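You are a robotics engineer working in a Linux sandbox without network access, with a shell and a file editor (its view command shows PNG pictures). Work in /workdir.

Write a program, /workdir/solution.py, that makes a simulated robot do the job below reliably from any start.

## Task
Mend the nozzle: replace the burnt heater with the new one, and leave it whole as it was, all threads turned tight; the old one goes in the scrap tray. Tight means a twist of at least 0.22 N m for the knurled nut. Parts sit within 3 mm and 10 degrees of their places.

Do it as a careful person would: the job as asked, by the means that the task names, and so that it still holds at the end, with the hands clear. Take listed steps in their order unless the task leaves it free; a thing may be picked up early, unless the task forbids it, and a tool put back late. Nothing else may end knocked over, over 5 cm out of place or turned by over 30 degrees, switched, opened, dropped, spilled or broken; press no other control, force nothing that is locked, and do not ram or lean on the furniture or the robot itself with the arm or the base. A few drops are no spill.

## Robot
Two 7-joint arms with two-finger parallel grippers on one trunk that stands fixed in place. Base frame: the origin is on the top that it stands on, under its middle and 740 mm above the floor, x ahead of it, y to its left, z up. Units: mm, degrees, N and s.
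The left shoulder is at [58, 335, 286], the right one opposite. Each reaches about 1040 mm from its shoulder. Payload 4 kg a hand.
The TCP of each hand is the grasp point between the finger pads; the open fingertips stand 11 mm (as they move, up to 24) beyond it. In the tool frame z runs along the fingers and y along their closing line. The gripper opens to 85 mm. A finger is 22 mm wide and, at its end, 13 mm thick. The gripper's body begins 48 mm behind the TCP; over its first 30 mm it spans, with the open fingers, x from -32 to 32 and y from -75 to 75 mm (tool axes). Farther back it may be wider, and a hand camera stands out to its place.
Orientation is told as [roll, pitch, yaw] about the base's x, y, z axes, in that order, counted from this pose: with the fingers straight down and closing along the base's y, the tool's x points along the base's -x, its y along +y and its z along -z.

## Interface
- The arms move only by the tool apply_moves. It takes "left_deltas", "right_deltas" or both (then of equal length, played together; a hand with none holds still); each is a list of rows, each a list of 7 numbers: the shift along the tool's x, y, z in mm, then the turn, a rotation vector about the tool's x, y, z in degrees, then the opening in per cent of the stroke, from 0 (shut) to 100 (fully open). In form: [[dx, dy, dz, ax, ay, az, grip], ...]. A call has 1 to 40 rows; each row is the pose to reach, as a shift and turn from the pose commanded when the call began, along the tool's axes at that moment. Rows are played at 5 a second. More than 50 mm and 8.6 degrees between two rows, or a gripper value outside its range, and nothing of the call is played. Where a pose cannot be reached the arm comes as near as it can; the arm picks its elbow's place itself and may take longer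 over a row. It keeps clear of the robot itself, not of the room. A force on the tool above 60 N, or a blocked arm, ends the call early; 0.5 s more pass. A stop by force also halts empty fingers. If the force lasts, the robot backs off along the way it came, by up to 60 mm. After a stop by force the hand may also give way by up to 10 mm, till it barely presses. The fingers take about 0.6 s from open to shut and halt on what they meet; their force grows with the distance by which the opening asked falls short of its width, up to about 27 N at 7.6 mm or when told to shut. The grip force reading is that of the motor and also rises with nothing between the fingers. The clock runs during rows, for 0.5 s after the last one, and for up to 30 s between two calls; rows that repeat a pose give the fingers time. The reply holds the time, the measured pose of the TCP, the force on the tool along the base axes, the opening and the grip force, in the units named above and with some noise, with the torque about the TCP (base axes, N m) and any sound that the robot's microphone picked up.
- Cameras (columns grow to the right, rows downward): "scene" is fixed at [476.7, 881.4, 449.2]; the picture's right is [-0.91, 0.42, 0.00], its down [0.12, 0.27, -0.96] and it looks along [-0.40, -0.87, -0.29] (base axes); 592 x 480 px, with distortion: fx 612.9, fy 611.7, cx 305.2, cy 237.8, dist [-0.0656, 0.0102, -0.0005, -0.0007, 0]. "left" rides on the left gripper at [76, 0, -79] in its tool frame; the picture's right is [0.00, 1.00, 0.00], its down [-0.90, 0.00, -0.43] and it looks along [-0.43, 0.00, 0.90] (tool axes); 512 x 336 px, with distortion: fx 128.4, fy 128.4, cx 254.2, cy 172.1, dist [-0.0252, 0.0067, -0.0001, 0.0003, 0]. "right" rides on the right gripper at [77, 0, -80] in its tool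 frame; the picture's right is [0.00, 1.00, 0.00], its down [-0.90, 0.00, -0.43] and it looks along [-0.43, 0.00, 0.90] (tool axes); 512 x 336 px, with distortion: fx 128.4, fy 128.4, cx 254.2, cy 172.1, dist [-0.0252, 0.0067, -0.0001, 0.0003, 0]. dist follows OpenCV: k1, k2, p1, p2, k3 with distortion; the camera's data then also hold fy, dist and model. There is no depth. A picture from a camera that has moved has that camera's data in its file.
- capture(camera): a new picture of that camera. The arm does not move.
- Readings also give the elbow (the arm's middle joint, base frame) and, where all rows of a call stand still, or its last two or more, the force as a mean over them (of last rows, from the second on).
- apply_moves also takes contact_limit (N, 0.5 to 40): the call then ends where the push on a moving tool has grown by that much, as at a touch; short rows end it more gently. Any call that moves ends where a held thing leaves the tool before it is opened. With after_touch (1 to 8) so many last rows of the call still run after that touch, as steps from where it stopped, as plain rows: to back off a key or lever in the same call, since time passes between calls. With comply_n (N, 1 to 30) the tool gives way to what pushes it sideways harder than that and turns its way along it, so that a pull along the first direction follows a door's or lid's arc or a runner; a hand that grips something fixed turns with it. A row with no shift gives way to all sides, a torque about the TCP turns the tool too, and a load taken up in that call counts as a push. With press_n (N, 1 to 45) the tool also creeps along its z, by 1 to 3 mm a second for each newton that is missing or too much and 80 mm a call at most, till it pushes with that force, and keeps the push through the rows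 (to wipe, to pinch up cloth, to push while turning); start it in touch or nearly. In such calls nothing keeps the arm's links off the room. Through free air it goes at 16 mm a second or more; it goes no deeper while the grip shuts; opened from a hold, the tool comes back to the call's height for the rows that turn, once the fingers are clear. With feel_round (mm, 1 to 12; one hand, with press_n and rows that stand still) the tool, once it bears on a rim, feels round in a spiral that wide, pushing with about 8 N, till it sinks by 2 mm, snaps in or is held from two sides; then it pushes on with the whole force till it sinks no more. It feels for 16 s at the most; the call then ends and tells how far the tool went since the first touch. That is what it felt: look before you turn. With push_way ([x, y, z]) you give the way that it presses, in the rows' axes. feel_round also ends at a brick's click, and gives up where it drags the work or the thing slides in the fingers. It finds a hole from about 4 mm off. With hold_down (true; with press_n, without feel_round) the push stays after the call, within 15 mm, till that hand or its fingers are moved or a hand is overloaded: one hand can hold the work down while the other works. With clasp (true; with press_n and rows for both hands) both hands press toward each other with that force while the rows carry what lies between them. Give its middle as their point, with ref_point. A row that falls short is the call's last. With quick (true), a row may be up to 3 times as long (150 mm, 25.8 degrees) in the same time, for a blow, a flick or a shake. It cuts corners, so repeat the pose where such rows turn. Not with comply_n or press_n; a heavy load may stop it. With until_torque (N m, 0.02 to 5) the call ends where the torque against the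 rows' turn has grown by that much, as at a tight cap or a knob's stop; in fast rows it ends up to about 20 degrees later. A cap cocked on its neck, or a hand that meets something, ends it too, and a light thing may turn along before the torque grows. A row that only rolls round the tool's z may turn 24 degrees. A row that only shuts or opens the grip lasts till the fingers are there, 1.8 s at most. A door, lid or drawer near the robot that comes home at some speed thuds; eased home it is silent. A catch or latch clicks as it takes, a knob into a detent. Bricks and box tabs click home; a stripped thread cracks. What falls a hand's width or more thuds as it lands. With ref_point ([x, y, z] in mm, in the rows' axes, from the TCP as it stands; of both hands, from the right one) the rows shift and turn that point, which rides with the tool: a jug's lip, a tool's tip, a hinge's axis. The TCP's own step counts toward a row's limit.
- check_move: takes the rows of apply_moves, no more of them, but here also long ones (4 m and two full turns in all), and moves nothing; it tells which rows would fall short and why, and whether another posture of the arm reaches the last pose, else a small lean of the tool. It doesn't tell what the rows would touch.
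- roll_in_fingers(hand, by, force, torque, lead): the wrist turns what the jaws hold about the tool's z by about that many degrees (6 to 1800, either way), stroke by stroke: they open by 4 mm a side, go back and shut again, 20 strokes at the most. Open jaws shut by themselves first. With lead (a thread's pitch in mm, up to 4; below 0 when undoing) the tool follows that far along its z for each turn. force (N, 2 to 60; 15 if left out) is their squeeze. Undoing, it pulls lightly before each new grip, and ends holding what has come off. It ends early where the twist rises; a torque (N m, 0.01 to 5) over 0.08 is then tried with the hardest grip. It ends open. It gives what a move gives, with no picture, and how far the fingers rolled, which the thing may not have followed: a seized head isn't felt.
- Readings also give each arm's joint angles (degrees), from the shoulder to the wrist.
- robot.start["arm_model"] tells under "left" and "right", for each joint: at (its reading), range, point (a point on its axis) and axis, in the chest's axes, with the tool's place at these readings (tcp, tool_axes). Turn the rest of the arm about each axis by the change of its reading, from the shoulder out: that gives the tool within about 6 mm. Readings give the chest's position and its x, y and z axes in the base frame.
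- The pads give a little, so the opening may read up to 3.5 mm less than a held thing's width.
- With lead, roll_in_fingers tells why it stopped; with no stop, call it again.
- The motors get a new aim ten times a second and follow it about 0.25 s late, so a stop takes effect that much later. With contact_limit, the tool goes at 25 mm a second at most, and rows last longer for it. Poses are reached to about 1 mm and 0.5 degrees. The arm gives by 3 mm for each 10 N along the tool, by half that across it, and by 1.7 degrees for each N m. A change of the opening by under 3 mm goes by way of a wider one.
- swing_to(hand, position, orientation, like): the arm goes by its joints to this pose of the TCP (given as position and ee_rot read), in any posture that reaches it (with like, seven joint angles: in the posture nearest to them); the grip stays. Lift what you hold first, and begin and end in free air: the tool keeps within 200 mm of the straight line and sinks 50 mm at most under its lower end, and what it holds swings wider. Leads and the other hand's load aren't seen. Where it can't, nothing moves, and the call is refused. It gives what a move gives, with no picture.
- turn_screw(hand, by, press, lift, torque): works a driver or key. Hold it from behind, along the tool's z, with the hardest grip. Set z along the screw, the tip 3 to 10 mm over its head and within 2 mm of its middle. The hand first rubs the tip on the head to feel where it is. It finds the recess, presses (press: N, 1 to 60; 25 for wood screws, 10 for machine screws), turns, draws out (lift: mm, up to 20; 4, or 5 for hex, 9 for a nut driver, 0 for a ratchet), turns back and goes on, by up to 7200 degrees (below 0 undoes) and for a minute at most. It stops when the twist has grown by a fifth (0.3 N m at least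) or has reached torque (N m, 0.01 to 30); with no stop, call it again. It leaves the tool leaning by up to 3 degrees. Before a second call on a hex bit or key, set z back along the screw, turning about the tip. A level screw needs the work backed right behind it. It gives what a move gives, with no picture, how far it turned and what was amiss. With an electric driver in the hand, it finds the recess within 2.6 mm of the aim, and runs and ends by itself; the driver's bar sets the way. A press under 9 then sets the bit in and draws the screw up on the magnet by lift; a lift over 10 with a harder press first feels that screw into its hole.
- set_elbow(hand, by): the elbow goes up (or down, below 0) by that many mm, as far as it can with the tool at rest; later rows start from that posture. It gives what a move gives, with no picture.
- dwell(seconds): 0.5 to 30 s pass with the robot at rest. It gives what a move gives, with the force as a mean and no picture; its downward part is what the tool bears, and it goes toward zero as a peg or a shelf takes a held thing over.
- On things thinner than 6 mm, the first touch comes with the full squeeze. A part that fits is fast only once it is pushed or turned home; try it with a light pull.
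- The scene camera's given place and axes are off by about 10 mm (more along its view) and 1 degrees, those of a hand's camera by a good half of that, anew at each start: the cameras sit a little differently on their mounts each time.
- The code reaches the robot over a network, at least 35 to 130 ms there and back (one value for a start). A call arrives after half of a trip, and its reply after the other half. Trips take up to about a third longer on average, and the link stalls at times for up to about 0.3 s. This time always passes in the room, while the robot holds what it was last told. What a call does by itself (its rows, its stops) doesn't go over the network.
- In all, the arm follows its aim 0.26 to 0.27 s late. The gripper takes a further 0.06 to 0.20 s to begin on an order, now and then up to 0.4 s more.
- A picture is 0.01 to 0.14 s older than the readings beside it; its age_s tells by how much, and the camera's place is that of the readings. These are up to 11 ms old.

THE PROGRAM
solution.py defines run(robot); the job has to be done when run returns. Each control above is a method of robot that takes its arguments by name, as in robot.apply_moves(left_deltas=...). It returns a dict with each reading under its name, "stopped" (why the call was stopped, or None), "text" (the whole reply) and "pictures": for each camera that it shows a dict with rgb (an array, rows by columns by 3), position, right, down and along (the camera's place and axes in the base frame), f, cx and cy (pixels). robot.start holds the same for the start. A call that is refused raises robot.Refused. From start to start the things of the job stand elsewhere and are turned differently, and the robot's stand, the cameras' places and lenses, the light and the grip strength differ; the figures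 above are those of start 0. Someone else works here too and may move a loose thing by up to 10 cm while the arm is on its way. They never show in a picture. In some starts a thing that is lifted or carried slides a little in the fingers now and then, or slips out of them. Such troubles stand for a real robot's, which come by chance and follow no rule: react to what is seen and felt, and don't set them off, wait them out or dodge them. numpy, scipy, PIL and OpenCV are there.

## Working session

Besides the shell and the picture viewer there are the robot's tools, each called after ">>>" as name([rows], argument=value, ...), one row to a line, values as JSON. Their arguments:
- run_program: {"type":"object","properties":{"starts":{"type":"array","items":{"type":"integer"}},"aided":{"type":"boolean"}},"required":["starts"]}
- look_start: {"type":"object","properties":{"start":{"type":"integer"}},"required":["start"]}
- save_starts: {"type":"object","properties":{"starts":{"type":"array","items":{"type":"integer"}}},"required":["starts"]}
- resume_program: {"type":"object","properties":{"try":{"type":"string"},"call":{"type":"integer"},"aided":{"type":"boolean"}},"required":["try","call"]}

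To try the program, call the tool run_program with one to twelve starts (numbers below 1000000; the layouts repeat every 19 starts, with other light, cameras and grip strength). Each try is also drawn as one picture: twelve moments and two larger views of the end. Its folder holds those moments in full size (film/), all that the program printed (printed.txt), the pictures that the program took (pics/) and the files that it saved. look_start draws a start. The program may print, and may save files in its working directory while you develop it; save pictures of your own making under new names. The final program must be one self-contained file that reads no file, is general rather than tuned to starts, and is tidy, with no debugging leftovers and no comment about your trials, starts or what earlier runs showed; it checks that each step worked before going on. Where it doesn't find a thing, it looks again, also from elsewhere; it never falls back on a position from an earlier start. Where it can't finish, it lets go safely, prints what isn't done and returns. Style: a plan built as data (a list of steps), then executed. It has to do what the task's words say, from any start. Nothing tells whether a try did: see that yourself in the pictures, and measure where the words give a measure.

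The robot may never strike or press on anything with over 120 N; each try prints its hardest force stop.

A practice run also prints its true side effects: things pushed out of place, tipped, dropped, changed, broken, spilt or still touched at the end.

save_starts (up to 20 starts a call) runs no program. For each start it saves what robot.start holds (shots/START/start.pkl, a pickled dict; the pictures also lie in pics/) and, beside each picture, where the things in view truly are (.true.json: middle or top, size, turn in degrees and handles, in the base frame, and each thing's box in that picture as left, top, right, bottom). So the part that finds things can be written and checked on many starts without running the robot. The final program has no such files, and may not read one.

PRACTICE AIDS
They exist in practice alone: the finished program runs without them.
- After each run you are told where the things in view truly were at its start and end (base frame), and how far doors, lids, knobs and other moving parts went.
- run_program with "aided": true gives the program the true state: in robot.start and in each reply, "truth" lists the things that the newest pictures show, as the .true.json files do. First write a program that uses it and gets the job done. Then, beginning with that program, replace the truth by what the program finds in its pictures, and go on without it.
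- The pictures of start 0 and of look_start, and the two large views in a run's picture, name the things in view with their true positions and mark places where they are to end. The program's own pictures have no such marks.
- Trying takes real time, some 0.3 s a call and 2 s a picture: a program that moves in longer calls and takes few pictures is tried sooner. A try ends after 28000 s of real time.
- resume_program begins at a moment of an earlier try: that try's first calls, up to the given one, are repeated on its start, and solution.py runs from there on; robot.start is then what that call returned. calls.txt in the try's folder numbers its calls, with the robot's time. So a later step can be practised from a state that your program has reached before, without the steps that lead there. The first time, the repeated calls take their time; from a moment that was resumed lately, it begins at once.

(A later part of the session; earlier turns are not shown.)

```bash
cd /workdir && cat src/e_plan.py src/f_eyes.py
```

```text
# ---------------------------------------------------------------- the bench, and ways to move a part on it

YAWS = np.arange(0.0, 360.0, 10.0)
TILTS = np.array([0.0, 15.0, -15.0, 30.0, -30.0, 45.0, 60.0])
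RIGHTING_GRIPS = [(0, 45), (0, 60), (180, -45), (180, -30)]
SHIFTING_TILTS = (0, 15, -15, 30, -30, 45, -45, 60)
UNEXPLORED, LOOSE_THINGS = (block(at(), (-900, -900, 0), (900, 900, top)) for top in (275, 60))
NO_WAY = -1000.0

Move = namedtuple('Move', 'score arm grip goal place')


def hover_height(pose, place):
    """How far a part has to rise from where it stands before it can go sideways."""
    return POST_TOP + 12 - pose[2, 3] if place == 'post' else 70.0


def merit(margin):
    return np.where(margin >= 1, np.minimum(margin, 24) + margin / 50, NO_WAY)


def feasible(moves):
    return [move for move in moves if move.score > NO_WAY / 2]


def best_of(moves, purpose):
    if not feasible(moves):
        raise Trouble(f'no arm has room to {purpose}')
    return max(moves, key=lambda move: move.score)


class Bench:
    """What is known of the things on the bench, and of the room that they leave."""

    def __init__(self, arms):
        self.arms = arms
        self.worker = self.work_yaws = None
        self.things = things_of_the_job()
        self.tray, self.leaflet = self.things['scrap tray'], self.things['leaflet']
        self.bumps, self.barred, self.ground = [], [], []

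    @property
    def post(self):
        return self.things['nozzle'].pose

    @property
    def centre(self):
        """The foot of the post or, while that is unknown, a point before the robot."""
        return np.array([100.0, 0, 0]) if self.post is None else place_of(self.post)

    def seat(self, part):
        return raised(self.post, part.seat)

    def by_post(self, point, within):
        return norm((point - self.centre)[:2]) < within

    def over(self, thing, half, point):
        """Whether a point is above the rectangle, of half sizes as given, on which a thing stands."""
        return not thing.lost and np.all(np.abs(carry(np.linalg.inv(thing.pose), [point])[0, :2]) < half[:2])

    def in_tray(self, part, pose):
        return self.over(self.tray, TRAY, part.middle(pose))

    def floor(self, point):
        """The height at which a part comes to rest at a point; close to the nozzle's plate, it leans on that."""
        if self.over(self.things['nozzle'], np.add(PLATE, 13), point):
            return PLATE[2]
        return TRAY_FLOOR * self.over(self.tray, TRAY, point)

    def solids(self, without=None, over_post=False):
        """All that stands on the bench, but for one thing and, if asked, all that is on the post."""
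        solids = MAST + self.bumps + [solid for arm in self.arms for solid in pedestal(arm.shoulder)]
        for thing in self.things.values():
            if not (thing is without or thing.lost or thing.place == 'hand' or (over_post and thing.place == 'post')):
                solids += placed(thing.shape, thing.pose)
        return solids

    def obstacles(self, arm, without=None, over_post=False):
        """The solids and the other arm, which is taken to be at rest."""
        other, = (a for a in self.arms if a is not arm)
        rest = other.rest_pose()
        resting = arm_solids(other.shoulder, posture(other.shoulder, rest)[1], rest) + hand_solids(rest, STROKE)
        return self.solids(without, over_post) + resting + [UNEXPLORED] * self.leaflet.lost

    def unless_barred(self, arm, tools, margins):
        """The margins, lessened near poses that the arm has failed to reach, and negative for poses like those."""
        for tool in (tool for who, tool in self.barred if who is arm):
            near = norm(place_of(tools - tool)[..., :2]) < 30
            margins = np.where(near, np.minimum(margins, 0.5 + margins / 2), margins)
            margins = np.where(near & (norm(norm((tools - tool)[..., :3, :3])) < 0.55), -1, margins)
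        return margins

    def lookout(self, target, distance, used, arms):
        """A move to a pose from which a hand's camera sees a point, away from the camera places used so far."""
        tilts, further = TILTS[:5, None], np.array([0, 60, 160])[:, None, None]
        tools = tool_pose(*target, YAWS, tilts) @ at(z=-distance - further)
        eyes = place_of(tools @ CAMERA)
        novelty = np.min([norm(eyes - eye) / (distance + 110) for eye in used] + [np.full(eyes.shape[:3], 0.8)], 0)
        seen = in_sight(eyes, target + 0.3 * (eyes - target), self.solids())
        cost = 0.4 * np.abs(tilts) + 0.5 * further - 60 * (novelty + seen)
        moves = []
        for arm in arms:
            margins = arm.room(tools, arm.clear_width, self.obstacles(arm) + [LOOSE_THINGS], arm.load)
            scores = merit(self.unless_barred(arm, tools, margins) - 6) - cost - 30 * (arm is not self.worker)
            moves.append(Move(scores.max(), arm, None, tools.reshape(-1, 4, 4)[np.argmax(scores)], None))
        return best_of(moves, 'look from another side')

    def margins(self, arm, part, poses, grip, place):
        """The arm's margin when it has a grip on a part at the poses, all at one spot, and on the way up from there."""
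        heights = np.linspace(0, hover_height(np.reshape(poses, (-1, 4, 4))[0], place), 3 + (place == 'post'))
        way_up = np.array([raised(poses @ grip, height) for height in heights])
        margins = arm.room(way_up, part.opening(grip), self.obstacles(arm, part, place == 'post')).min(0)
        return self.unless_barred(arm, poses @ grip, margins)

    def grip_scores(self, part, pose, place, arms, tilts):
        """How good each arm, tilt and yaw is for holding a part that stands at a pose."""
        scores, poses = np.full((2, len(TILTS), len(YAWS)), NO_WAY), at(*place_of(pose), YAWS)
        for arm, (index, tilt) in product(arms, enumerate(TILTS[:tilts])):
            cost = 0.3 * abs(tilt) + 8 * (arm is not self.worker)
            scores[self.arms.index(arm), index] = merit(self.margins(arm, part, poses, part.grip(tilt), place)) - cost
        return scores

    def outline(self):
        """Hull of the feet of all that is known to stand, or to have stood, on the bench."""
        circle = carry(spin('z', YAWS), [(1.0, 0, 0)])[:, 0]
        corners = np.array([(x, y, 0) for x in (-1, 1) for y in (-1, 1)])
        feet = [arm.shoulder + 47 * circle for arm in self.arms] + [point + 10 * circle for point in self.ground]
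        feet += [48 * circle, carry(self.post, corners * PLATE), carry(self.tray.pose, corners * TRAY),
                 carry(self.leaflet.pose, corners * (210, 0, 0))]
        return cv2.convexHull(np.vstack(feet)[:, :2].astype(np.float32))

    def spots(self, part, place):
        """Spots in the tray or on the bench where a part can stand, each with its cost, the best first."""
        if place == 'tray':
            return [(self.tray.pose @ at(x, y, TRAY_FLOOR), np.hypot(x, y) / 5) for x in (0, -20, 20) for y in (0, -6, 6)]
        steps = np.arange(-360, 361, 12.0)
        spots = carry(self.post, [(x, y, 0) for x in steps for y in steps])
        outline = self.outline()
        inside = np.array([cv2.pointPolygonTest(outline, (x, y), True) for x, y, _ in spots]) - part.radius
        solids = self.solids(part) + [block(self.tray.pose, np.negative(TRAY), TRAY)]
        gap = np.min([distance_to(solids, spots + (0, 0, z)) for z in (3, 50, 100)], 0) - part.reach
        cost = 0.04 * norm(spots - self.centre) - 0.4 * np.minimum(gap, 32) - 0.2 * np.minimum(inside, 30)
        chosen = []
        for index in np.argsort(cost):
            if gap[index] > 10 and inside[index] > -20 and all(norm(spots[index] - spots[k]) > 30 for k in chosen):
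                chosen.append(index)
        return [(at(*spots[index]), cost[index] - cost[chosen[0]]) for index in chosen[:45]]

    def settings_down(self, part, takings, place, stance, onward=None):
        """The moves begun as takings, ended in a stance at a place, with room there for one of the onward takings."""
        moves = []
        for spot, cost in self.spots(part, place) if takings else []:
            goals, after = spot @ at(yaw=YAWS) @ stance, np.inf
            if onward is not None:
                after = np.max([self.margins(arm, part, goals, grip, place) for _, arm, grip, *_ in onward], 0)
            for first, arm, grip, *_ in takings:
                margins = np.minimum(self.margins(arm, part, goals, grip, place), after)
                scores = merit(margins) - cost - np.abs(wrap(yaw_of(goals @ grip) - yaw_of(arm.aim))) / 90
                score = min(scores.max(), first) + (scores.max() + first) / 10 - 5 * (arm is not self.worker)
                moves.append(Move(score, arm, grip, goals[np.argmax(scores)], place))
        return feasible(moves)

    def move_from_hand(self, arm, place):
        """The best move for a part that is held already: to the tray if that is its place, or else to the bench."""
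        part, taking = arm.part, Move(30, arm, np.linalg.inv(arm.hold), None, None)
        stance = part.stance_after(0) if part.fallen else np.eye(4)
        moves = [move._replace(score=move.score + 100 * (where == place))
                 for where in ['bench'] + ['tray'] * (place == 'tray')
                 for move in self.settings_down(part, [taking], where, stance)]
        return best_of(moves, f'put the {part.name} down')

    def takings(self, part, moves):
        """Those of the moves for which the arm has room to take a fallen part, also beside its plug; the best first."""
        takings, plug = [], MAST + placed(part.shape[1:], part.pose)
        for _, arm, grip, *_ in moves:
            if arm.room(part.pose @ grip, part.opening(grip), plug) > 0:
                score = merit(self.margins(arm, part, part.pose, grip, 'bench')) - 6 * abs(grip[2, 1])
                takings.append(Move(score, arm, grip, None, None))
        return sorted(feasible(takings), key=lambda move: -move.score)[:6]

    def righting_move(self, part, place):
        """The best move for a fallen part: into the tray if that is its place, towards standing, or to more room."""
        def begun(grips):
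            return [Move(0, arm, part.fallen_grip(*grip), None, None) for arm, grip in product(self.arms, grips)]

        turns = range(0, 360, 30 if part.pose[2, 2] < -0.5 else 90)
        shifting = self.takings(part, begun(product(turns, SHIFTING_TILTS)))
        righting = [move for move in begun(RIGHTING_GRIPS)
                    if self.settings_down(part, [move], 'bench', part.stance_after(90))]
        moves = self.settings_down(part, shifting, 'tray', part.stance_after(0)) if place == 'tray' else []
        if not moves:
            turning = self.settings_down(part, self.takings(part, righting), 'bench', part.stance_after(90))
            turning = sorted(turning, key=lambda move: -move.score)[:6]
            moves = list(islice((move for move in turning if self.leads_on(part, move, place)), 1))
        moves = moves or righting and self.settings_down(part, shifting, 'bench', part.stance_after(0), righting)
        return best_of(moves, f'stand the {part.name} up')

    def leads_on(self, part, move, place):
        """Whether a further move towards its place can be found for a part after this one."""
        pose, part.pose = part.pose, move.goal
        try:
            return bool(self.next_move(part, place))
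        except Trouble:
            return False
        finally:
            part.pose = pose

    def goals(self, part, place):
        """Where the part may end, each with the scores of the grips there."""
        if place == 'post':
            return [(self.seat(part), self.grip_scores(part, self.seat(part), place, [self.worker], 1))]
        arms, tilts = (self.arms, len(TILTS)) if place == 'tray' else ([self.worker], 1)
        return [(spot, self.grip_scores(part, spot, place, arms, tilts) - cost) for spot, cost in self.spots(part, place)]

    def next_move(self, part, place):
        """The best move that brings a part to its place, or else to a spot from which it can be brought there."""
        def hops(start, end):
            """Scores by turn of the part, arm, tilt and yaw at the start."""
            turns = np.arange(len(YAWS))
            return np.array([np.minimum(start, np.roll(end, -k, -1)) - abs(wrap(YAWS[k])) / 90 for k in turns])

        def best(scores, goal, goal_place):
            turn, arm, tilt, yaw = np.unravel_index(np.argmax(scores), scores.shape)
            grip = spin('z', YAWS[yaw] - yaw_of(part.pose)) @ part.grip(TILTS[tilt])
            if not (keyed and goal_place == 'post'):
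                goal = at(*place_of(goal), yaw_of(part.pose) + YAWS[turn])
            return Move(scores.max(), self.arms[arm], grip, goal, goal_place)

        if part.fallen:
            return self.righting_move(part, place)
        keyed = bool(part.key) and place == 'post'
        needed = round((yaw_of(self.post) - yaw_of(part.pose)) / 10) % len(YAWS)
        allowed = np.where(keyed & (np.arange(len(YAWS)) != needed), NO_WAY, 0.0)
        arms = [self.worker] if part.place == 'post' else self.arms
        start = self.grip_scores(part, part.pose, part.place, arms, len(TILTS))
        goals = self.goals(part, place)
        moves = [best(hops(start, end) + allowed[:, None, None, None], goal, place) for goal, end in goals]
        if max(move.score for move in moves) < 0:
            ends = np.max([end for _, end in goals], 0)
            for spot, cost in self.spots(part, 'bench'):
                middle = self.grip_scores(part, spot, 'bench', self.arms, len(TILTS))
                onward = hops(middle, ends).max((1, 2, 3))
                onward = np.roll(onward[::-1], needed + 1) if keyed else np.full(len(YAWS), onward.max())
                first = hops(start, middle)
                both = np.minimum(first, onward[:, None, None, None]) + (first + onward[:, None, None, None]) / 10
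                moves.append(best(both - cost / 2 - 14, spot, 'bench'))
        return best_of(moves, f'bring the {part.name} to the {place}')

    def choose_worker(self):
        """Take the arm with the most room at the post, and note the yaws through which it can turn there."""
        nut, runs = self.things['nut'], []
        for arm in self.arms:
            margins = np.minimum(self.margins(arm, nut, at(*self.centre[:2], NUT_HOME, YAWS), nut.grip(0), 'post'), 40)
            runs += [(arm, first, np.roll(margins, -k)[:count])
                     for k, first in enumerate(YAWS) for count in range(6, 28)]
        self.worker, first, margins = max(runs, key=lambda run: np.sum(run[2]) if min(run[2]) >= 4 else min(run[2]))
        if min(margins) < 1:
            raise Trouble('neither arm has room to work on the nozzle')
        self.work_yaws = first + YAWS[:len(margins)]


# ---------------------------------------------------------------- seeing the things

MOUNT_DOUBT = (4.5, 4.5, 4.5, 0.45, 0.45, 0.45)


class Eyes:
    """The cameras, how they are mounted, and the views taken since anything last moved."""

    def __init__(self, robot, bench):
        self.robot, self.bench = robot, bench
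        self.mounts, self.views = {}, []

    def look(self, camera):
        blockers = []
        for arm in self.bench.arms:
            blockers += arm_solids(arm.shoulder, arm.reading('elbow'), arm.pose)
            blockers += (finger_solids if arm.name == camera else hand_solids)(arm.pose, arm.width)
        picture = self.robot.capture(camera=camera)['pictures'][camera]
        self.views = self.views[-13:] + [View(camera, picture, self.mounts.get(camera, np.eye(4)), blockers)]

    def look_afresh(self, camera):
        self.views = []
        self.look(camera)

    def calibrate(self, camera, thing, doubt, needed):
        """Find how a camera is mounted from its views of a thing. Returns the thing's pose, refined within the doubt."""
        views = [view for view in self.views if view.camera == camera]
        solids = self.bench.solids(thing)
        pose, mount = fit(thing.model, thing.pose, views, solids, doubt, thing.pose, MOUNT_DOUBT)
        if rating(thing.model, pose, views, solids, mount) < needed:
            return None
        for view in views:
            view.frame = view.frame @ mount
        self.mounts[camera] = self.mounts.get(camera, np.eye(4)) @ mount
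        return pose

    def measure_nozzle(self, camera):
        """Find where exactly the nozzle stands and which way its fork points."""
        post = self.bench.things['nozzle']
        pose = self.calibrate(camera, post, (6, 6, 0, 0, 0, 3), 1.5 * post.clarity)
        if pose is None:
            raise Trouble('the pictures of the nozzle do not agree')
        views = [view for view in self.views if view.camera == camera]
        post.pose = max(pose, pose @ at(yaw=180), key=lambda way: self.plate_shown(way, views))

    def plate_shown(self, pose, views):
        """How well the blue in the views agrees with the parts of the plate that the nozzle's fork leaves in sight."""
        points = carry(pose, [(x, y, PLATE[2]) for x in range(-45, 46, 5) for y in range(-55, 56, 5)])
        hiding, total = placed(self.bench.things['nozzle'].model.hiding, pose), 0.0
        for view in views:
            blue = sample(view.maps['blue'], view.pixels(carry(np.linalg.inv(view.frame), points[None])))
            total += np.sum((blue - 0.5) * in_sight(place_of(view.frame), points, hiding + view.blockers))
        return total

    def nearest_views(self, pose):
        return sorted(self.views, key=lambda view: norm(place_of(view.frame - pose)))[:4]

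    def with_plug(self, part, *poses):
        """That one of a heater's poses, turned about its axis, where the views show its plug, and whether surely."""
        views, solids = self.nearest_views(poses[0]), self.bench.solids(part)
        poses = np.concatenate([pose @ at(yaw=np.arange(0, 360, 5)) for pose in poses])
        tips = place_of(poses @ at(37, 0, 11))
        poses, tips = poses[tips[:, 2] > 3], tips[tips[:, 2] > 3]
        evidence = np.array([sum(match(part.plug_face(pose), pose[None], view, solids, 1.5, 0.8)[:, 0] for view in views)
                             for pose in poses]) @ (1, -0.2)
        best = np.argmax(evidence)
        pose, _ = fit(part.plug_face(poses[best]), poses[best], views, solids, (0, 0, 0, 0, 0, 2.5), poses[best])
        return pose, evidence[best] > evidence[norm(tips - tips[best]) > 20].max(initial=0) + 2

    def lying_guard(self, guard, around):
        """The rating and pose of the likeliest place round a point where the guard lies on its side.

        From above it shows as a bright strip that is crossed by its two dark rows of holes.
        """
        centre, solids, reach = np.r_[around[:2], 2 * guard.radius - 3], self.bench.solids(guard), 240
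        pictures, grade, spot = from_above(self.views[-5:], solids, centre, reach), 0.0, at(*around[:2])
        for yaw in range(0, 360, 10):
            turn = cv2.getRotationMatrix2D((reach, reach), yaw, 1)
            picture, free = (cv2.warpAffine(picture, turn, picture.shape) for picture in pictures)
            across, along = cv2.blur(picture, (3, 21)), cv2.blur(picture, (45, 9))
            line = {z: np.roll(across, 30 - z, 1) for z in (-5, 5, 30, *HOLE_ROWS, 41, 52, 65)}
            rows = np.min([line[side] - line[row] for side, row in zip((30, 41, 41, 52), np.repeat(HOLE_ROWS, 2))], 0)
            ends = np.minimum(line[5] - line[-5], line[52] - line[65])
            flanks = along - np.maximum(np.roll(along, 27, 0), np.roll(along, -27, 0))
            grades = free * np.cbrt(ramp(rows, 0, 0.12) * ramp(ends, 0, 0.5) * ramp(flanks, 0, 0.5))
            if grades.max() > grade:
                y, x = np.unravel_index(np.argmax(grades), grades.shape)
                grade, spot = grades.max(), at(*around[:2], 0, yaw) @ at(x - reach, y - reach)
        pose = guard.lying(raised(spot, self.bench.floor(place_of(spot))))
        return grade, fit(guard.model, pose, self.nearest_views(pose), solids, (1.5, 6, 0, 0, 0, 4), spot)[0]

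    def turned_right(self, part, pose):
        """A pose found for a part, with its top and its plug the right way round, and whether there is no doubt."""
        last = at() if part.pose is None else part.pose
        if pose[2, 2] > 0.5:
            pose = at(*place_of(pose), yaw_of(last))
        elif part.key == 'slot':
            return pose, True
        ways = [pose, part.end_over_end(pose)]
        ways = [way for way in ways if dot(way[:3, 2], last[:3, 2]) > 0.7 and not part.tumbled] or ways
        return self.with_plug(part, *ways) if part.key == 'plug' else (ways[0], True)

    def on_post(self, part):
        """The rating and pose of a part if it has dropped over the post."""
        solids = self.bench.solids(part)
        poses = at(*place_of(self.bench.post)[:2], np.arange(part.seat, POST_TOP - 10, 1.5), yaw_of(self.bench.post))
        pose = poses[np.argmax(sum(match(part.model, poses, view, solids, 1.5, 0.5)[0] for view in self.views))]
        return rating(part.model, pose, self.views, solids), pose

    def locate(self, thing, around, insist):
        """Search the views for a lost thing, most of all round a point, and set its pose if they tell it.

        With insist, the likeliest way round will do for a part. Returns where a part was glimpsed, or None.
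        """
        bench, last, solids = self.bench, thing.pose, self.bench.solids()
        region = (bench.centre, 650) if last is None else (place_of(last), 330, around)
        grade, pose = find(thing.model, thing.stances, self.views, solids, bench.floor, *region)
        if not isinstance(thing, Part):
            thing.pose, thing.lost = (pose, False) if grade > thing.clarity else (last, True)
            return None
        if thing.key == 'slot':
            grade, pose = max((grade, pose), self.lying_guard(thing, around), key=lambda guess: guess[0])
        place = 'bench' if pose is None or not bench.in_tray(thing, pose) else 'tray'
        if last is not None and bench.by_post(place_of(last), 25):
            grade_on_post, pose_on_post = self.on_post(thing)
            if grade_on_post > max(grade - 0.1, thing.clarity):
                grade, pose, place, thing.tumbled = grade_on_post, pose_on_post, 'post', False
        if grade < thing.clarity:
            return None
        pose, sure = self.turned_right(thing, pose)
        if insist or (sure and sum(norm(place_of(view.frame - pose)) < 300 for view in self.views) > 1):
            thing.pose, thing.place, thing.lost = pose, place, False
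            bench.ground.append(thing.middle(pose))
            thing.seated = place == 'post' and not thing.key and pose[2, 3] < thing.seat + 13
            thing.tumbled &= bool(distance_to(solids, thing.middle(pose) * (1, 1, 0)) < thing.radius + 5)
        return thing.middle(pose)

    def confirm(self, thing):
        """Correct a thing's pose by the newest views. Returns whether they show it about there."""
        if self.views[-1].camera not in self.mounts:
            return self.calibrate(self.views[-1].camera, thing, np.zeros(6), thing.clarity) is not None
        solids, turnable = self.bench.solids(thing), thing is self.bench.tray or thing.fallen
        doubt = (3.5, 3.5, 0, 0, 0, 5 * turnable)
        pose, _ = fit(thing.model, thing.pose, self.views, solids, doubt, at(*thing.middle(thing.pose)))
        if rating(thing.model, pose, self.views, solids) < (0.22 if thing.fallen else thing.clarity):
            return False
        thing.pose = pose
        return True

    def check_hold(self, arm):
        """See how a part sits in the fingers, and correct the arm's hold if it has slid."""
        self.look_afresh(arm.name)
        part, tool = arm.part, arm.pose
        pads = tool @ at(z=fingertip(arm.width) - 8)
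        expected = tool @ arm.hold
        pose, _ = fit(part.model, expected, self.views, [], (1.5, 0, 5, 0, 2.5, 0), pads)
        before, after = (rating(part.model, way, self.views, []) for way in (expected, pose))
        if after > max(1.2 * before, part.clarity):
            arm.hold = np.linalg.inv(tool) @ pose
```

```bash
cd /workdir && cat src/g_job.py
```

```text
# ---------------------------------------------------------------- the steps of the job

FIRM_TWIST = 0.33
SEARCH_ROUND = np.vstack([np.zeros((3, 3)), place_of(at(yaw=np.arange(7) * 360 * 3 / 7) @ at(220))])


class Job:
    """The steps that the plan names. Each one checks its result, raises Trouble if it is bad, and can be run again."""

    def __init__(self, robot):
        readings = dict(robot.start)
        self.arms = [Arm(robot, name, readings) for name in ('left', 'right')]
        self.bench = Bench(self.arms)
        self.eyes = Eyes(robot, self.bench)
        self.nut = self.bench.things['nut']
        self.undone = 0.0

    # ---- getting about

    def travel(self, arm, goal, opening=STROKE, depth=0.0):
        """Move one arm to where it can go down by a depth, after sending the other one to its rest."""
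        for other in self.arms:
            if other is not arm or (arm.wrist_flipped and not arm.part):
                self.rest(other)
        why = arm.travel(goal, self.bench.obstacles(arm) + [LOOSE_THINGS], opening, depth)
        if why and (why in (NO_ROUTE, FELL_SHORT) or not arm.part):
            self.bench.barred.append((arm, goal))
        if why:
            raise Trouble(f'the {arm.name} arm did not get there: {why}')

    def rest(self, arm):
        """Take an arm out of the way, by swinging its joints if no path leads there."""
        _, halfway, goal = arm.high_poses()
        solids = self.bench.obstacles(arm) + [LOOSE_THINGS]

        def rests():
            return norm(place_of(arm.aim - goal)) < 10 and not arm.wrist_flipped

        if not rests():
            arm.travel(halfway if arm.wrist_flipped else goal, solids, STROKE)
        if not rests():
            arm.go(raised(arm.aim, max(0, SWING_HEIGHT - arm.aim[2, 3])), 15)
        for way in [goal], [halfway, goal], arm.high_poses():
            if not rests() and arm.pose[2, 3] > SWING_HEIGHT - 50:
                for pose in way:
                    arm.swing(pose)
        if not rests():
            raise Trouble(f'the {arm.name} arm cannot get out of the way')

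    def recover(self):
        """Note a part that has slipped out, and bring the hands up to where they can move freely."""
        for arm in self.arms:
            slipped = arm.part and not arm.grips(arm.part)
            if slipped:
                part, arm.part = arm.part, None
                part.pose, part.lost, part.tumbled = arm.pose @ arm.hold, True, True
            if not arm.part and not arm.opening:
                arm.set_opening(max(arm.width, 52) + 20)
            points = arm.part.balls(arm.pose @ arm.hold)[:, :3] - 6 * UP if arm.part else carry(arm.pose, [24 * UP])
            lowest = points[np.argmin(points[:, 2])]
            clear = POST_TOP + 12 if self.bench.by_post(lowest, 40) else 70
            if lowest[2] < clear:
                arm.go(raised(arm.aim, clear - lowest[2]), 10)
            if slipped:
                self.eyes.look_afresh(arm.name)

    def withdraw(self):
        self.recover()
        for arm in self.arms:
            if arm.part:
                self.put(self.bench.move_from_hand(arm, 'bench'))
        for arm in self.arms:
            self.rest(arm)

    # ---- finding things

    def look_round(self):
        """Raise both hands and swing them to their rests, taking pictures of the bench on the way."""
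        for rank, arm in enumerate(sorted(self.arms, key=lambda arm: -arm.side * arm.pose[1, 3])):
            arm.go(raised(arm.aim, max(0, SWING_HEIGHT - arm.aim[2, 3])))
            for lookout in arm.high_poses()[1 - rank:]:
                arrived = arm.swing(lookout)
                self.eyes.look(arm.name)
            if not arrived:
                raise Trouble(f'the {arm.name} arm cannot get out of the way')
        self.eyes.look('scene')

    def look_at(self, target, distance, arms=None):
        """Take a picture of a point from a side from which it has not been seen yet."""
        arms = arms or [arm for arm in self.arms if arm.part] or self.arms
        for attempt in range(3, -1, -1):
            move = self.bench.lookout(target, distance, [place_of(view.frame) for view in self.eyes.views], arms)
            try:
                self.travel(move.arm, move.goal, move.arm.clear_width)
                return self.eyes.look(move.arm.name)
            except Trouble as trouble:
                if NO_ROUTE not in str(trouble) or not attempt:
                    raise

    def seek(self, name):
        """Find a thing in the pictures at hand, or else in new ones from more and more places."""
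        thing = self.bench.things[name]
        centre = around = self.bench.centre if thing.pose is None else place_of(thing.pose) * (1, 1, 0)
        glimpses = 0
        for offset in SEARCH_ROUND:
            glimpse = self.eyes.locate(thing, around, glimpses > 4)
            if not thing.lost:
                return
            glimpses += glimpse is not None
            around, distance = (centre + offset, 260) if glimpse is None else (glimpse, 100)
            self.look_at(around, distance)
        raise Trouble(f'the {name} is nowhere to be seen')

    def survey_nozzle(self):
        """Look down on the nozzle and all round it, with the arm that stands farther from it."""
        self.bench.worker = max(self.arms, key=lambda arm: norm(arm.shoulder - self.bench.centre))
        for _ in range(2):
            self.look_at(self.bench.centre, 330, [self.bench.worker])

    def measure_nozzle(self):
        """Look closely at the nozzle from several sides, which also tells how the hand's camera is mounted."""
        self.bench.choose_worker()
        for _ in range(4):
            self.look_at(self.bench.centre + 115 * UP, 85, [self.bench.worker])
        self.eyes.measure_nozzle(self.bench.worker.name)
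        for name in ('nut', 'ring', 'guard', 'burnt heater'):
            part = self.bench.things[name]
            part.pose, part.lost = self.bench.seat(part), False
        self.bench.choose_worker()

    def confirm(self, thing):
        """Make sure from the newest picture that a thing is where it is thought to be."""
        if not self.eyes.confirm(thing):
            thing.lost = True
            raise Trouble(f'the {thing.name} is not where it was')

    # ---- moving parts

    def bring(self, name, place):
        """Bring a part to the post, the bench or the tray, by way of the bench if need be."""
        bench, part = self.bench, self.bench.things[name]
        for _ in range(8):
            for thing in (bench.tray, part):
                if thing.lost:
                    self.seek(thing.name)
            if part.place == 'tray' and not bench.in_tray(part, part.pose):
                part.place = 'bench'
            if part.place == place and (part.seated or place != 'post'):
                return
            holder = next((arm for arm in self.arms if arm.part is part), None)
            if holder:
                self.put(bench.move_from_hand(holder, place))
            else:
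                move = bench.next_move(part, 'bench' if part.tumbled and place == 'post' else place)
                self.pick(part, move)
                self.put(move)
        raise Trouble(f'the {name} does not get to the {place}')

    def pick(self, part, move):
        arm, up, planned = move.arm, hover_height(part.pose, part.place), part.pose @ move.grip
        self.travel(arm, raised(planned, up), part.opening(move.grip), up)
        if part.place != 'post':
            self.eyes.look_afresh(arm.name)
            self.confirm(part)
        tool = part.pose @ move.grip
        if norm(place_of(tool - planned)) > 7 or norm(step_between(planned, tool)[3:]) > 10:
            raise Trouble(f'the {part.name} has shifted')
        way_down = at(z=np.r_[np.arange(up, 0, -5), 0]) @ tool
        blocked = arm.play(way_down[[0, 0]]) or arm.play(way_down, contact_limit=8) or norm(place_of(arm.pose - tool)) > 6
        if not blocked:
            arm.set_opening(0)
        if blocked or not arm.grips(part):
            arm.let_go(part.opening(move.grip), raised(tool, up))
            self.bench.barred += [(arm, tool)] * bool(blocked)
            part.lost = True
            self.eyes.look_afresh(arm.name)
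            raise Trouble(f'the fingers missed the {part.name}')
        self.lift(arm, part)

    def lift(self, arm, part):
        """Raise a part that the fingers have shut on."""
        tool = at(*place_of(arm.pose - arm.aim)) @ arm.aim
        arm.part, arm.hold = part, np.linalg.inv(tool) @ part.pose
        arm.hold[1, 3] = 0
        up, part.place, part.seated = hover_height(part.pose, part.place), 'hand', False
        why = arm.go(raised(arm.aim, up), 10)
        if why or not arm.grips(part):
            raise Trouble(f'the {part.name} did not come up: {why}')

    def put(self, move):
        arm, part, goal = move.arm, move.arm.part, move.goal
        up = hover_height(goal, move.place)
        self.travel(arm, raised(goal, up) @ np.linalg.inv(arm.hold), depth=up)
        self.eyes.check_hold(arm)
        if move.place == 'tray':
            self.confirm(self.bench.tray)
        arm.go(raised(goal, up) @ np.linalg.inv(arm.hold))
        if move.place == 'post':
            self.thread_on(arm, goal)
        elif abs(self.lower(arm, goal)) > 12:
            self.bench.bumps.append(drum(goal, part.radius, 0, 40))
            raise Trouble(f'the {part.name} did not come to rest at the height of the {move.place}')
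        arm.let_go(part.opening(move.grip), raised(arm.aim, up))
        part.lost, part.seated = part.fallen or part.tumbled, move.place == 'post'
        part.pose, part.place = goal, move.place
        if move.place != 'post':
            self.eyes.look_afresh(arm.name)
            for thing in [part] * (not part.lost) + [self.bench.tray] * (move.place == 'tray'):
                self.confirm(thing)

    def lower(self, arm, goal):
        """Lower the held part till it touches. Returns how far above the goal its foot then is."""
        above = arm.touch_down(goal @ np.linalg.inv(arm.hold))
        if not arm.grips(arm.part):
            raise Trouble(f'the {arm.part.name} slipped out of the fingers')
        return above

    def thread_on(self, arm, seat):
        """Lower the held part over the post, feeling round for the way where it catches, and turn its key home."""
        part, widths = arm.part, [4, 4, 4, 7, 7]
        while (above := self.lower(arm, seat)) > (KEY_HEIGHT if part.key else part.leeway):
            if not widths:
                part.tumbled = True
                raise Trouble(f'the {part.name} does not go down the post')
            arm.press([arm.aim] * 3, feel_round=widths.pop(0))
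            x, y, z = place_of(arm.pose @ arm.hold)
            if z < part.seat + above - 4:
                seat = at(x, y, part.seat, yaw_of(seat))
            else:
                arm.go(raised(arm.aim, 5))
        if part.key == 'plug':
            self.feel_for_fork(arm, seat)
        elif above > part.leeway:
            self.feel_for_slot(arm, seat)

    def turn_to_stop(self, arm, seat, degrees):
        """Turn the held part round the post under a light push. Returns whether its key stops it."""
        turns = at(yaw=np.linspace(0, degrees, min(int(abs(degrees)) + 2, 40)))
        return bool(arm.press(seat @ turns @ np.linalg.inv(seat) @ arm.aim, until_torque=0.25))

    def feel_for_fork(self, arm, seat):
        """Turn the heater to and fro till the fork has taken its plug and stops it both ways, and leave it midway."""
        start, stops = yaw_of(arm.aim), []
        for reach in (12, -12, 26, -26, 26, -26):
            stopped = self.turn_to_stop(arm, seat, wrap(start + reach - yaw_of(arm.aim)))
            stops = stops[-1:] + [wrap(yaw_of(arm.aim) - start)] if stopped else []
            if len(stops) == 2 and np.ptp(stops) < 10 and (arm.pose @ arm.hold)[2, 3] < seat[2, 3] + arm.part.leeway:
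                self.turn_to_stop(arm, seat, np.mean(stops) - stops[1])
                return
        arm.part.tumbled = True
        raise Trouble('the plug of the heater does not find the fork')

    def feel_for_slot(self, arm, seat):
        """Turn the guard, stroke by stroke, till its slot has dropped over the plug, and leave the plug midway in it."""
        guard, (first, last) = arm.part, self.stroke_yaws()
        height, stroke = (arm.pose @ arm.hold)[2, 3], min(last - first, 100)
        for _ in range(int(400 / stroke) + 1):
            self.regrip(arm, guard, lambda yaws: at(*place_of(seat)[:2], height, yaws) @ guard.grip(0), first)
            arm.hold = np.linalg.inv(guard.grip(0))
            if self.turn_to_stop(arm, seat, stroke) and (arm.pose @ arm.hold)[2, 3] < height - 8:
                self.turn_to_stop(arm, seat, -SLOT_PLAY)
                return
        arm.hold, guard.pose = guard.end_over_end(arm.hold), guard.end_over_end(guard.pose)
        raise Trouble('the guard is upside down')

    def regrip(self, arm, part, tools, yaw):
        """Open the fingers, turn the wrist to a yaw and shut them on a part; tools gives the poses for yaws."""
        now = self.bench.work_yaws.mean() + wrap(yaw_of(arm.aim) - self.bench.work_yaws.mean())
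        way = tools(np.linspace(now, yaw, int(abs(now - yaw) / 20) + 2))
        poses = np.concatenate([way[:1], way[:1], way, way[-1:].repeat(4, 0)])
        why = arm.play(poses, [2 * part.radius + 13] * (len(poses) - 3) + [0] * 3)
        if why or not arm.grips(part):
            raise Trouble(f'the fingers missed the {part.name}: {why}')

    # ---- the nut

    def stroke_yaws(self):
        """The tool's yaws at the two ends of a stroke on the post; undoing goes from the first to the second."""
        yaws = self.bench.work_yaws
        half = min(90, (yaws[-1] - yaws[0]) / 2 - 5)
        return yaws.mean() - half, yaws.mean() + half

    def on_nut(self, yaws, further=0.0):
        """Tool poses that hold the nut where it is on its thread, or when it is undone further."""
        rise = PITCH * (np.clip(self.undone, 0, THREAD_TURN) + further) / 360
        return at(*self.bench.centre[:2], NUT_HOME + rise, yaws) @ self.nut.grip(0)

    def reach_nut(self, yaw):
        arm, tool = self.bench.worker, self.on_nut(yaw)
        self.travel(arm, raised(tool, 45), self.nut.opening(), 45)
        if arm.go(tool, 5, contact_limit=8):
            raise Trouble('the fingers do not get down to the nut')

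    def stroke(self, start, turns, **options):
        """Take the nut at a yaw and turn it through the rows of turns. Returns why that ended early, or None."""
        arm = self.bench.worker
        self.regrip(arm, self.nut, self.on_nut, start)
        why = arm.play(self.on_nut(start + turns, turns), **options)
        self.undone += turns[-1] / 2 + wrap(yaw_of(arm.pose) - start - turns[-1] / 2)
        return why

    def unscrew(self):
        """Undo the nut stroke by stroke till it yields to a light pull, and set it aside."""
        arm, nut = self.bench.worker, self.nut
        first, last = self.stroke_yaws()
        if nut.lost:
            self.seek('nut')
        if nut.place == 'post':
            self.reach_nut(first)
        while nut.place == 'post':
            why = self.stroke(first, np.linspace(0, last - first, int((last - first) / 18) + 2)[1:])
            if why or self.undone > THREAD_TURN + 1500:
                raise Trouble('the nut does not come off')
            if self.undone > THREAD_TURN - 100 and not arm.go(raised(arm.aim, 8), 2, contact_limit=5):
                nut.pose = at(*self.bench.centre[:2], arm.pose[2, 3] - nut.grip(0)[2, 3])
                self.lift(arm, nut)
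        self.undone = THREAD_TURN
        self.bring('nut', 'bench')

    def screw_on(self):
        """Run the nut down stroke by stroke, slowly towards the end, till a second pull finds it tight."""
        arm, nut = self.bench.worker, self.nut
        first, last = self.stroke_yaws()
        if self.undone >= THREAD_TURN:
            self.bring('nut', 'post')
        self.reach_nut(last)
        tight = False
        while self.undone > -720:
            fast = np.arange(15, min(last - first, self.undone - 100) + 1, 15.0)
            turns = np.r_[fast, np.arange(15 * len(fast), last - first, 1.2 if tight else 2.5)[1:]]
            before, was_tight = self.undone, tight
            tight = self.stroke(last, -turns, until_torque=FIRM_TWIST)
            if tight and was_tight and before - self.undone < 20:
                arm.let_go(nut.opening(), raised(arm.aim, 45))
                if self.undone < 400:
                    return
                self.unscrew()
                raise Trouble('the nut jammed on its thread')
        self.undone = THREAD_TURN
        raise Trouble('the nut does not get tight')


PLAN = [
    ('look round the bench', Job.look_round),
    ('find the nozzle', Job.seek, 'nozzle'),
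    ('look at it from above', Job.survey_nozzle),
    ('find the leaflet', Job.seek, 'leaflet'),
    ('measure the nozzle', Job.measure_nozzle),
    ('find the scrap tray', Job.seek, 'scrap tray'),
    ('find the new heater', Job.seek, 'new heater'),
    ('unscrew the nut and set it aside', Job.unscrew),
    ('set the clamp ring aside', Job.bring, 'ring', 'bench'),
    ('set the heat guard aside', Job.bring, 'guard', 'bench'),
    ('put the burnt heater in the scrap tray', Job.bring, 'burnt heater', 'tray'),
    ('fit the new heater', Job.bring, 'new heater', 'post'),
    ('refit the heat guard', Job.bring, 'guard', 'post'),
    ('refit the clamp ring', Job.bring, 'ring', 'post'),
    ('screw the nut on tight', Job.screw_on),
    ('take the hands away', Job.withdraw),
]


def attempt(job, step, arguments, tries):
    """Run a step, recovering and running it again after trouble. Returns whether it worked."""
    job.bench.barred = []
    for count in range(tries):
        try:
            if count:
                (job.recover if count % 4 else job.withdraw)()
            step(job, *arguments)
            return True
        except Exception as trouble:
            print(f'Trouble: {trouble}.')
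    return False


def run(robot):
    job = Job(robot)
    for index, (title, step, *arguments) in enumerate(PLAN):
        print(f'Step {index + 1}: {title}.')
        if not attempt(job, step, arguments, 16):
            attempt(job, Job.withdraw, (), 2)
            print('Not done: ' + '; '.join(title for title, *_ in PLAN[index:]) + '.')
            return
    print('The nozzle is mended.')
```

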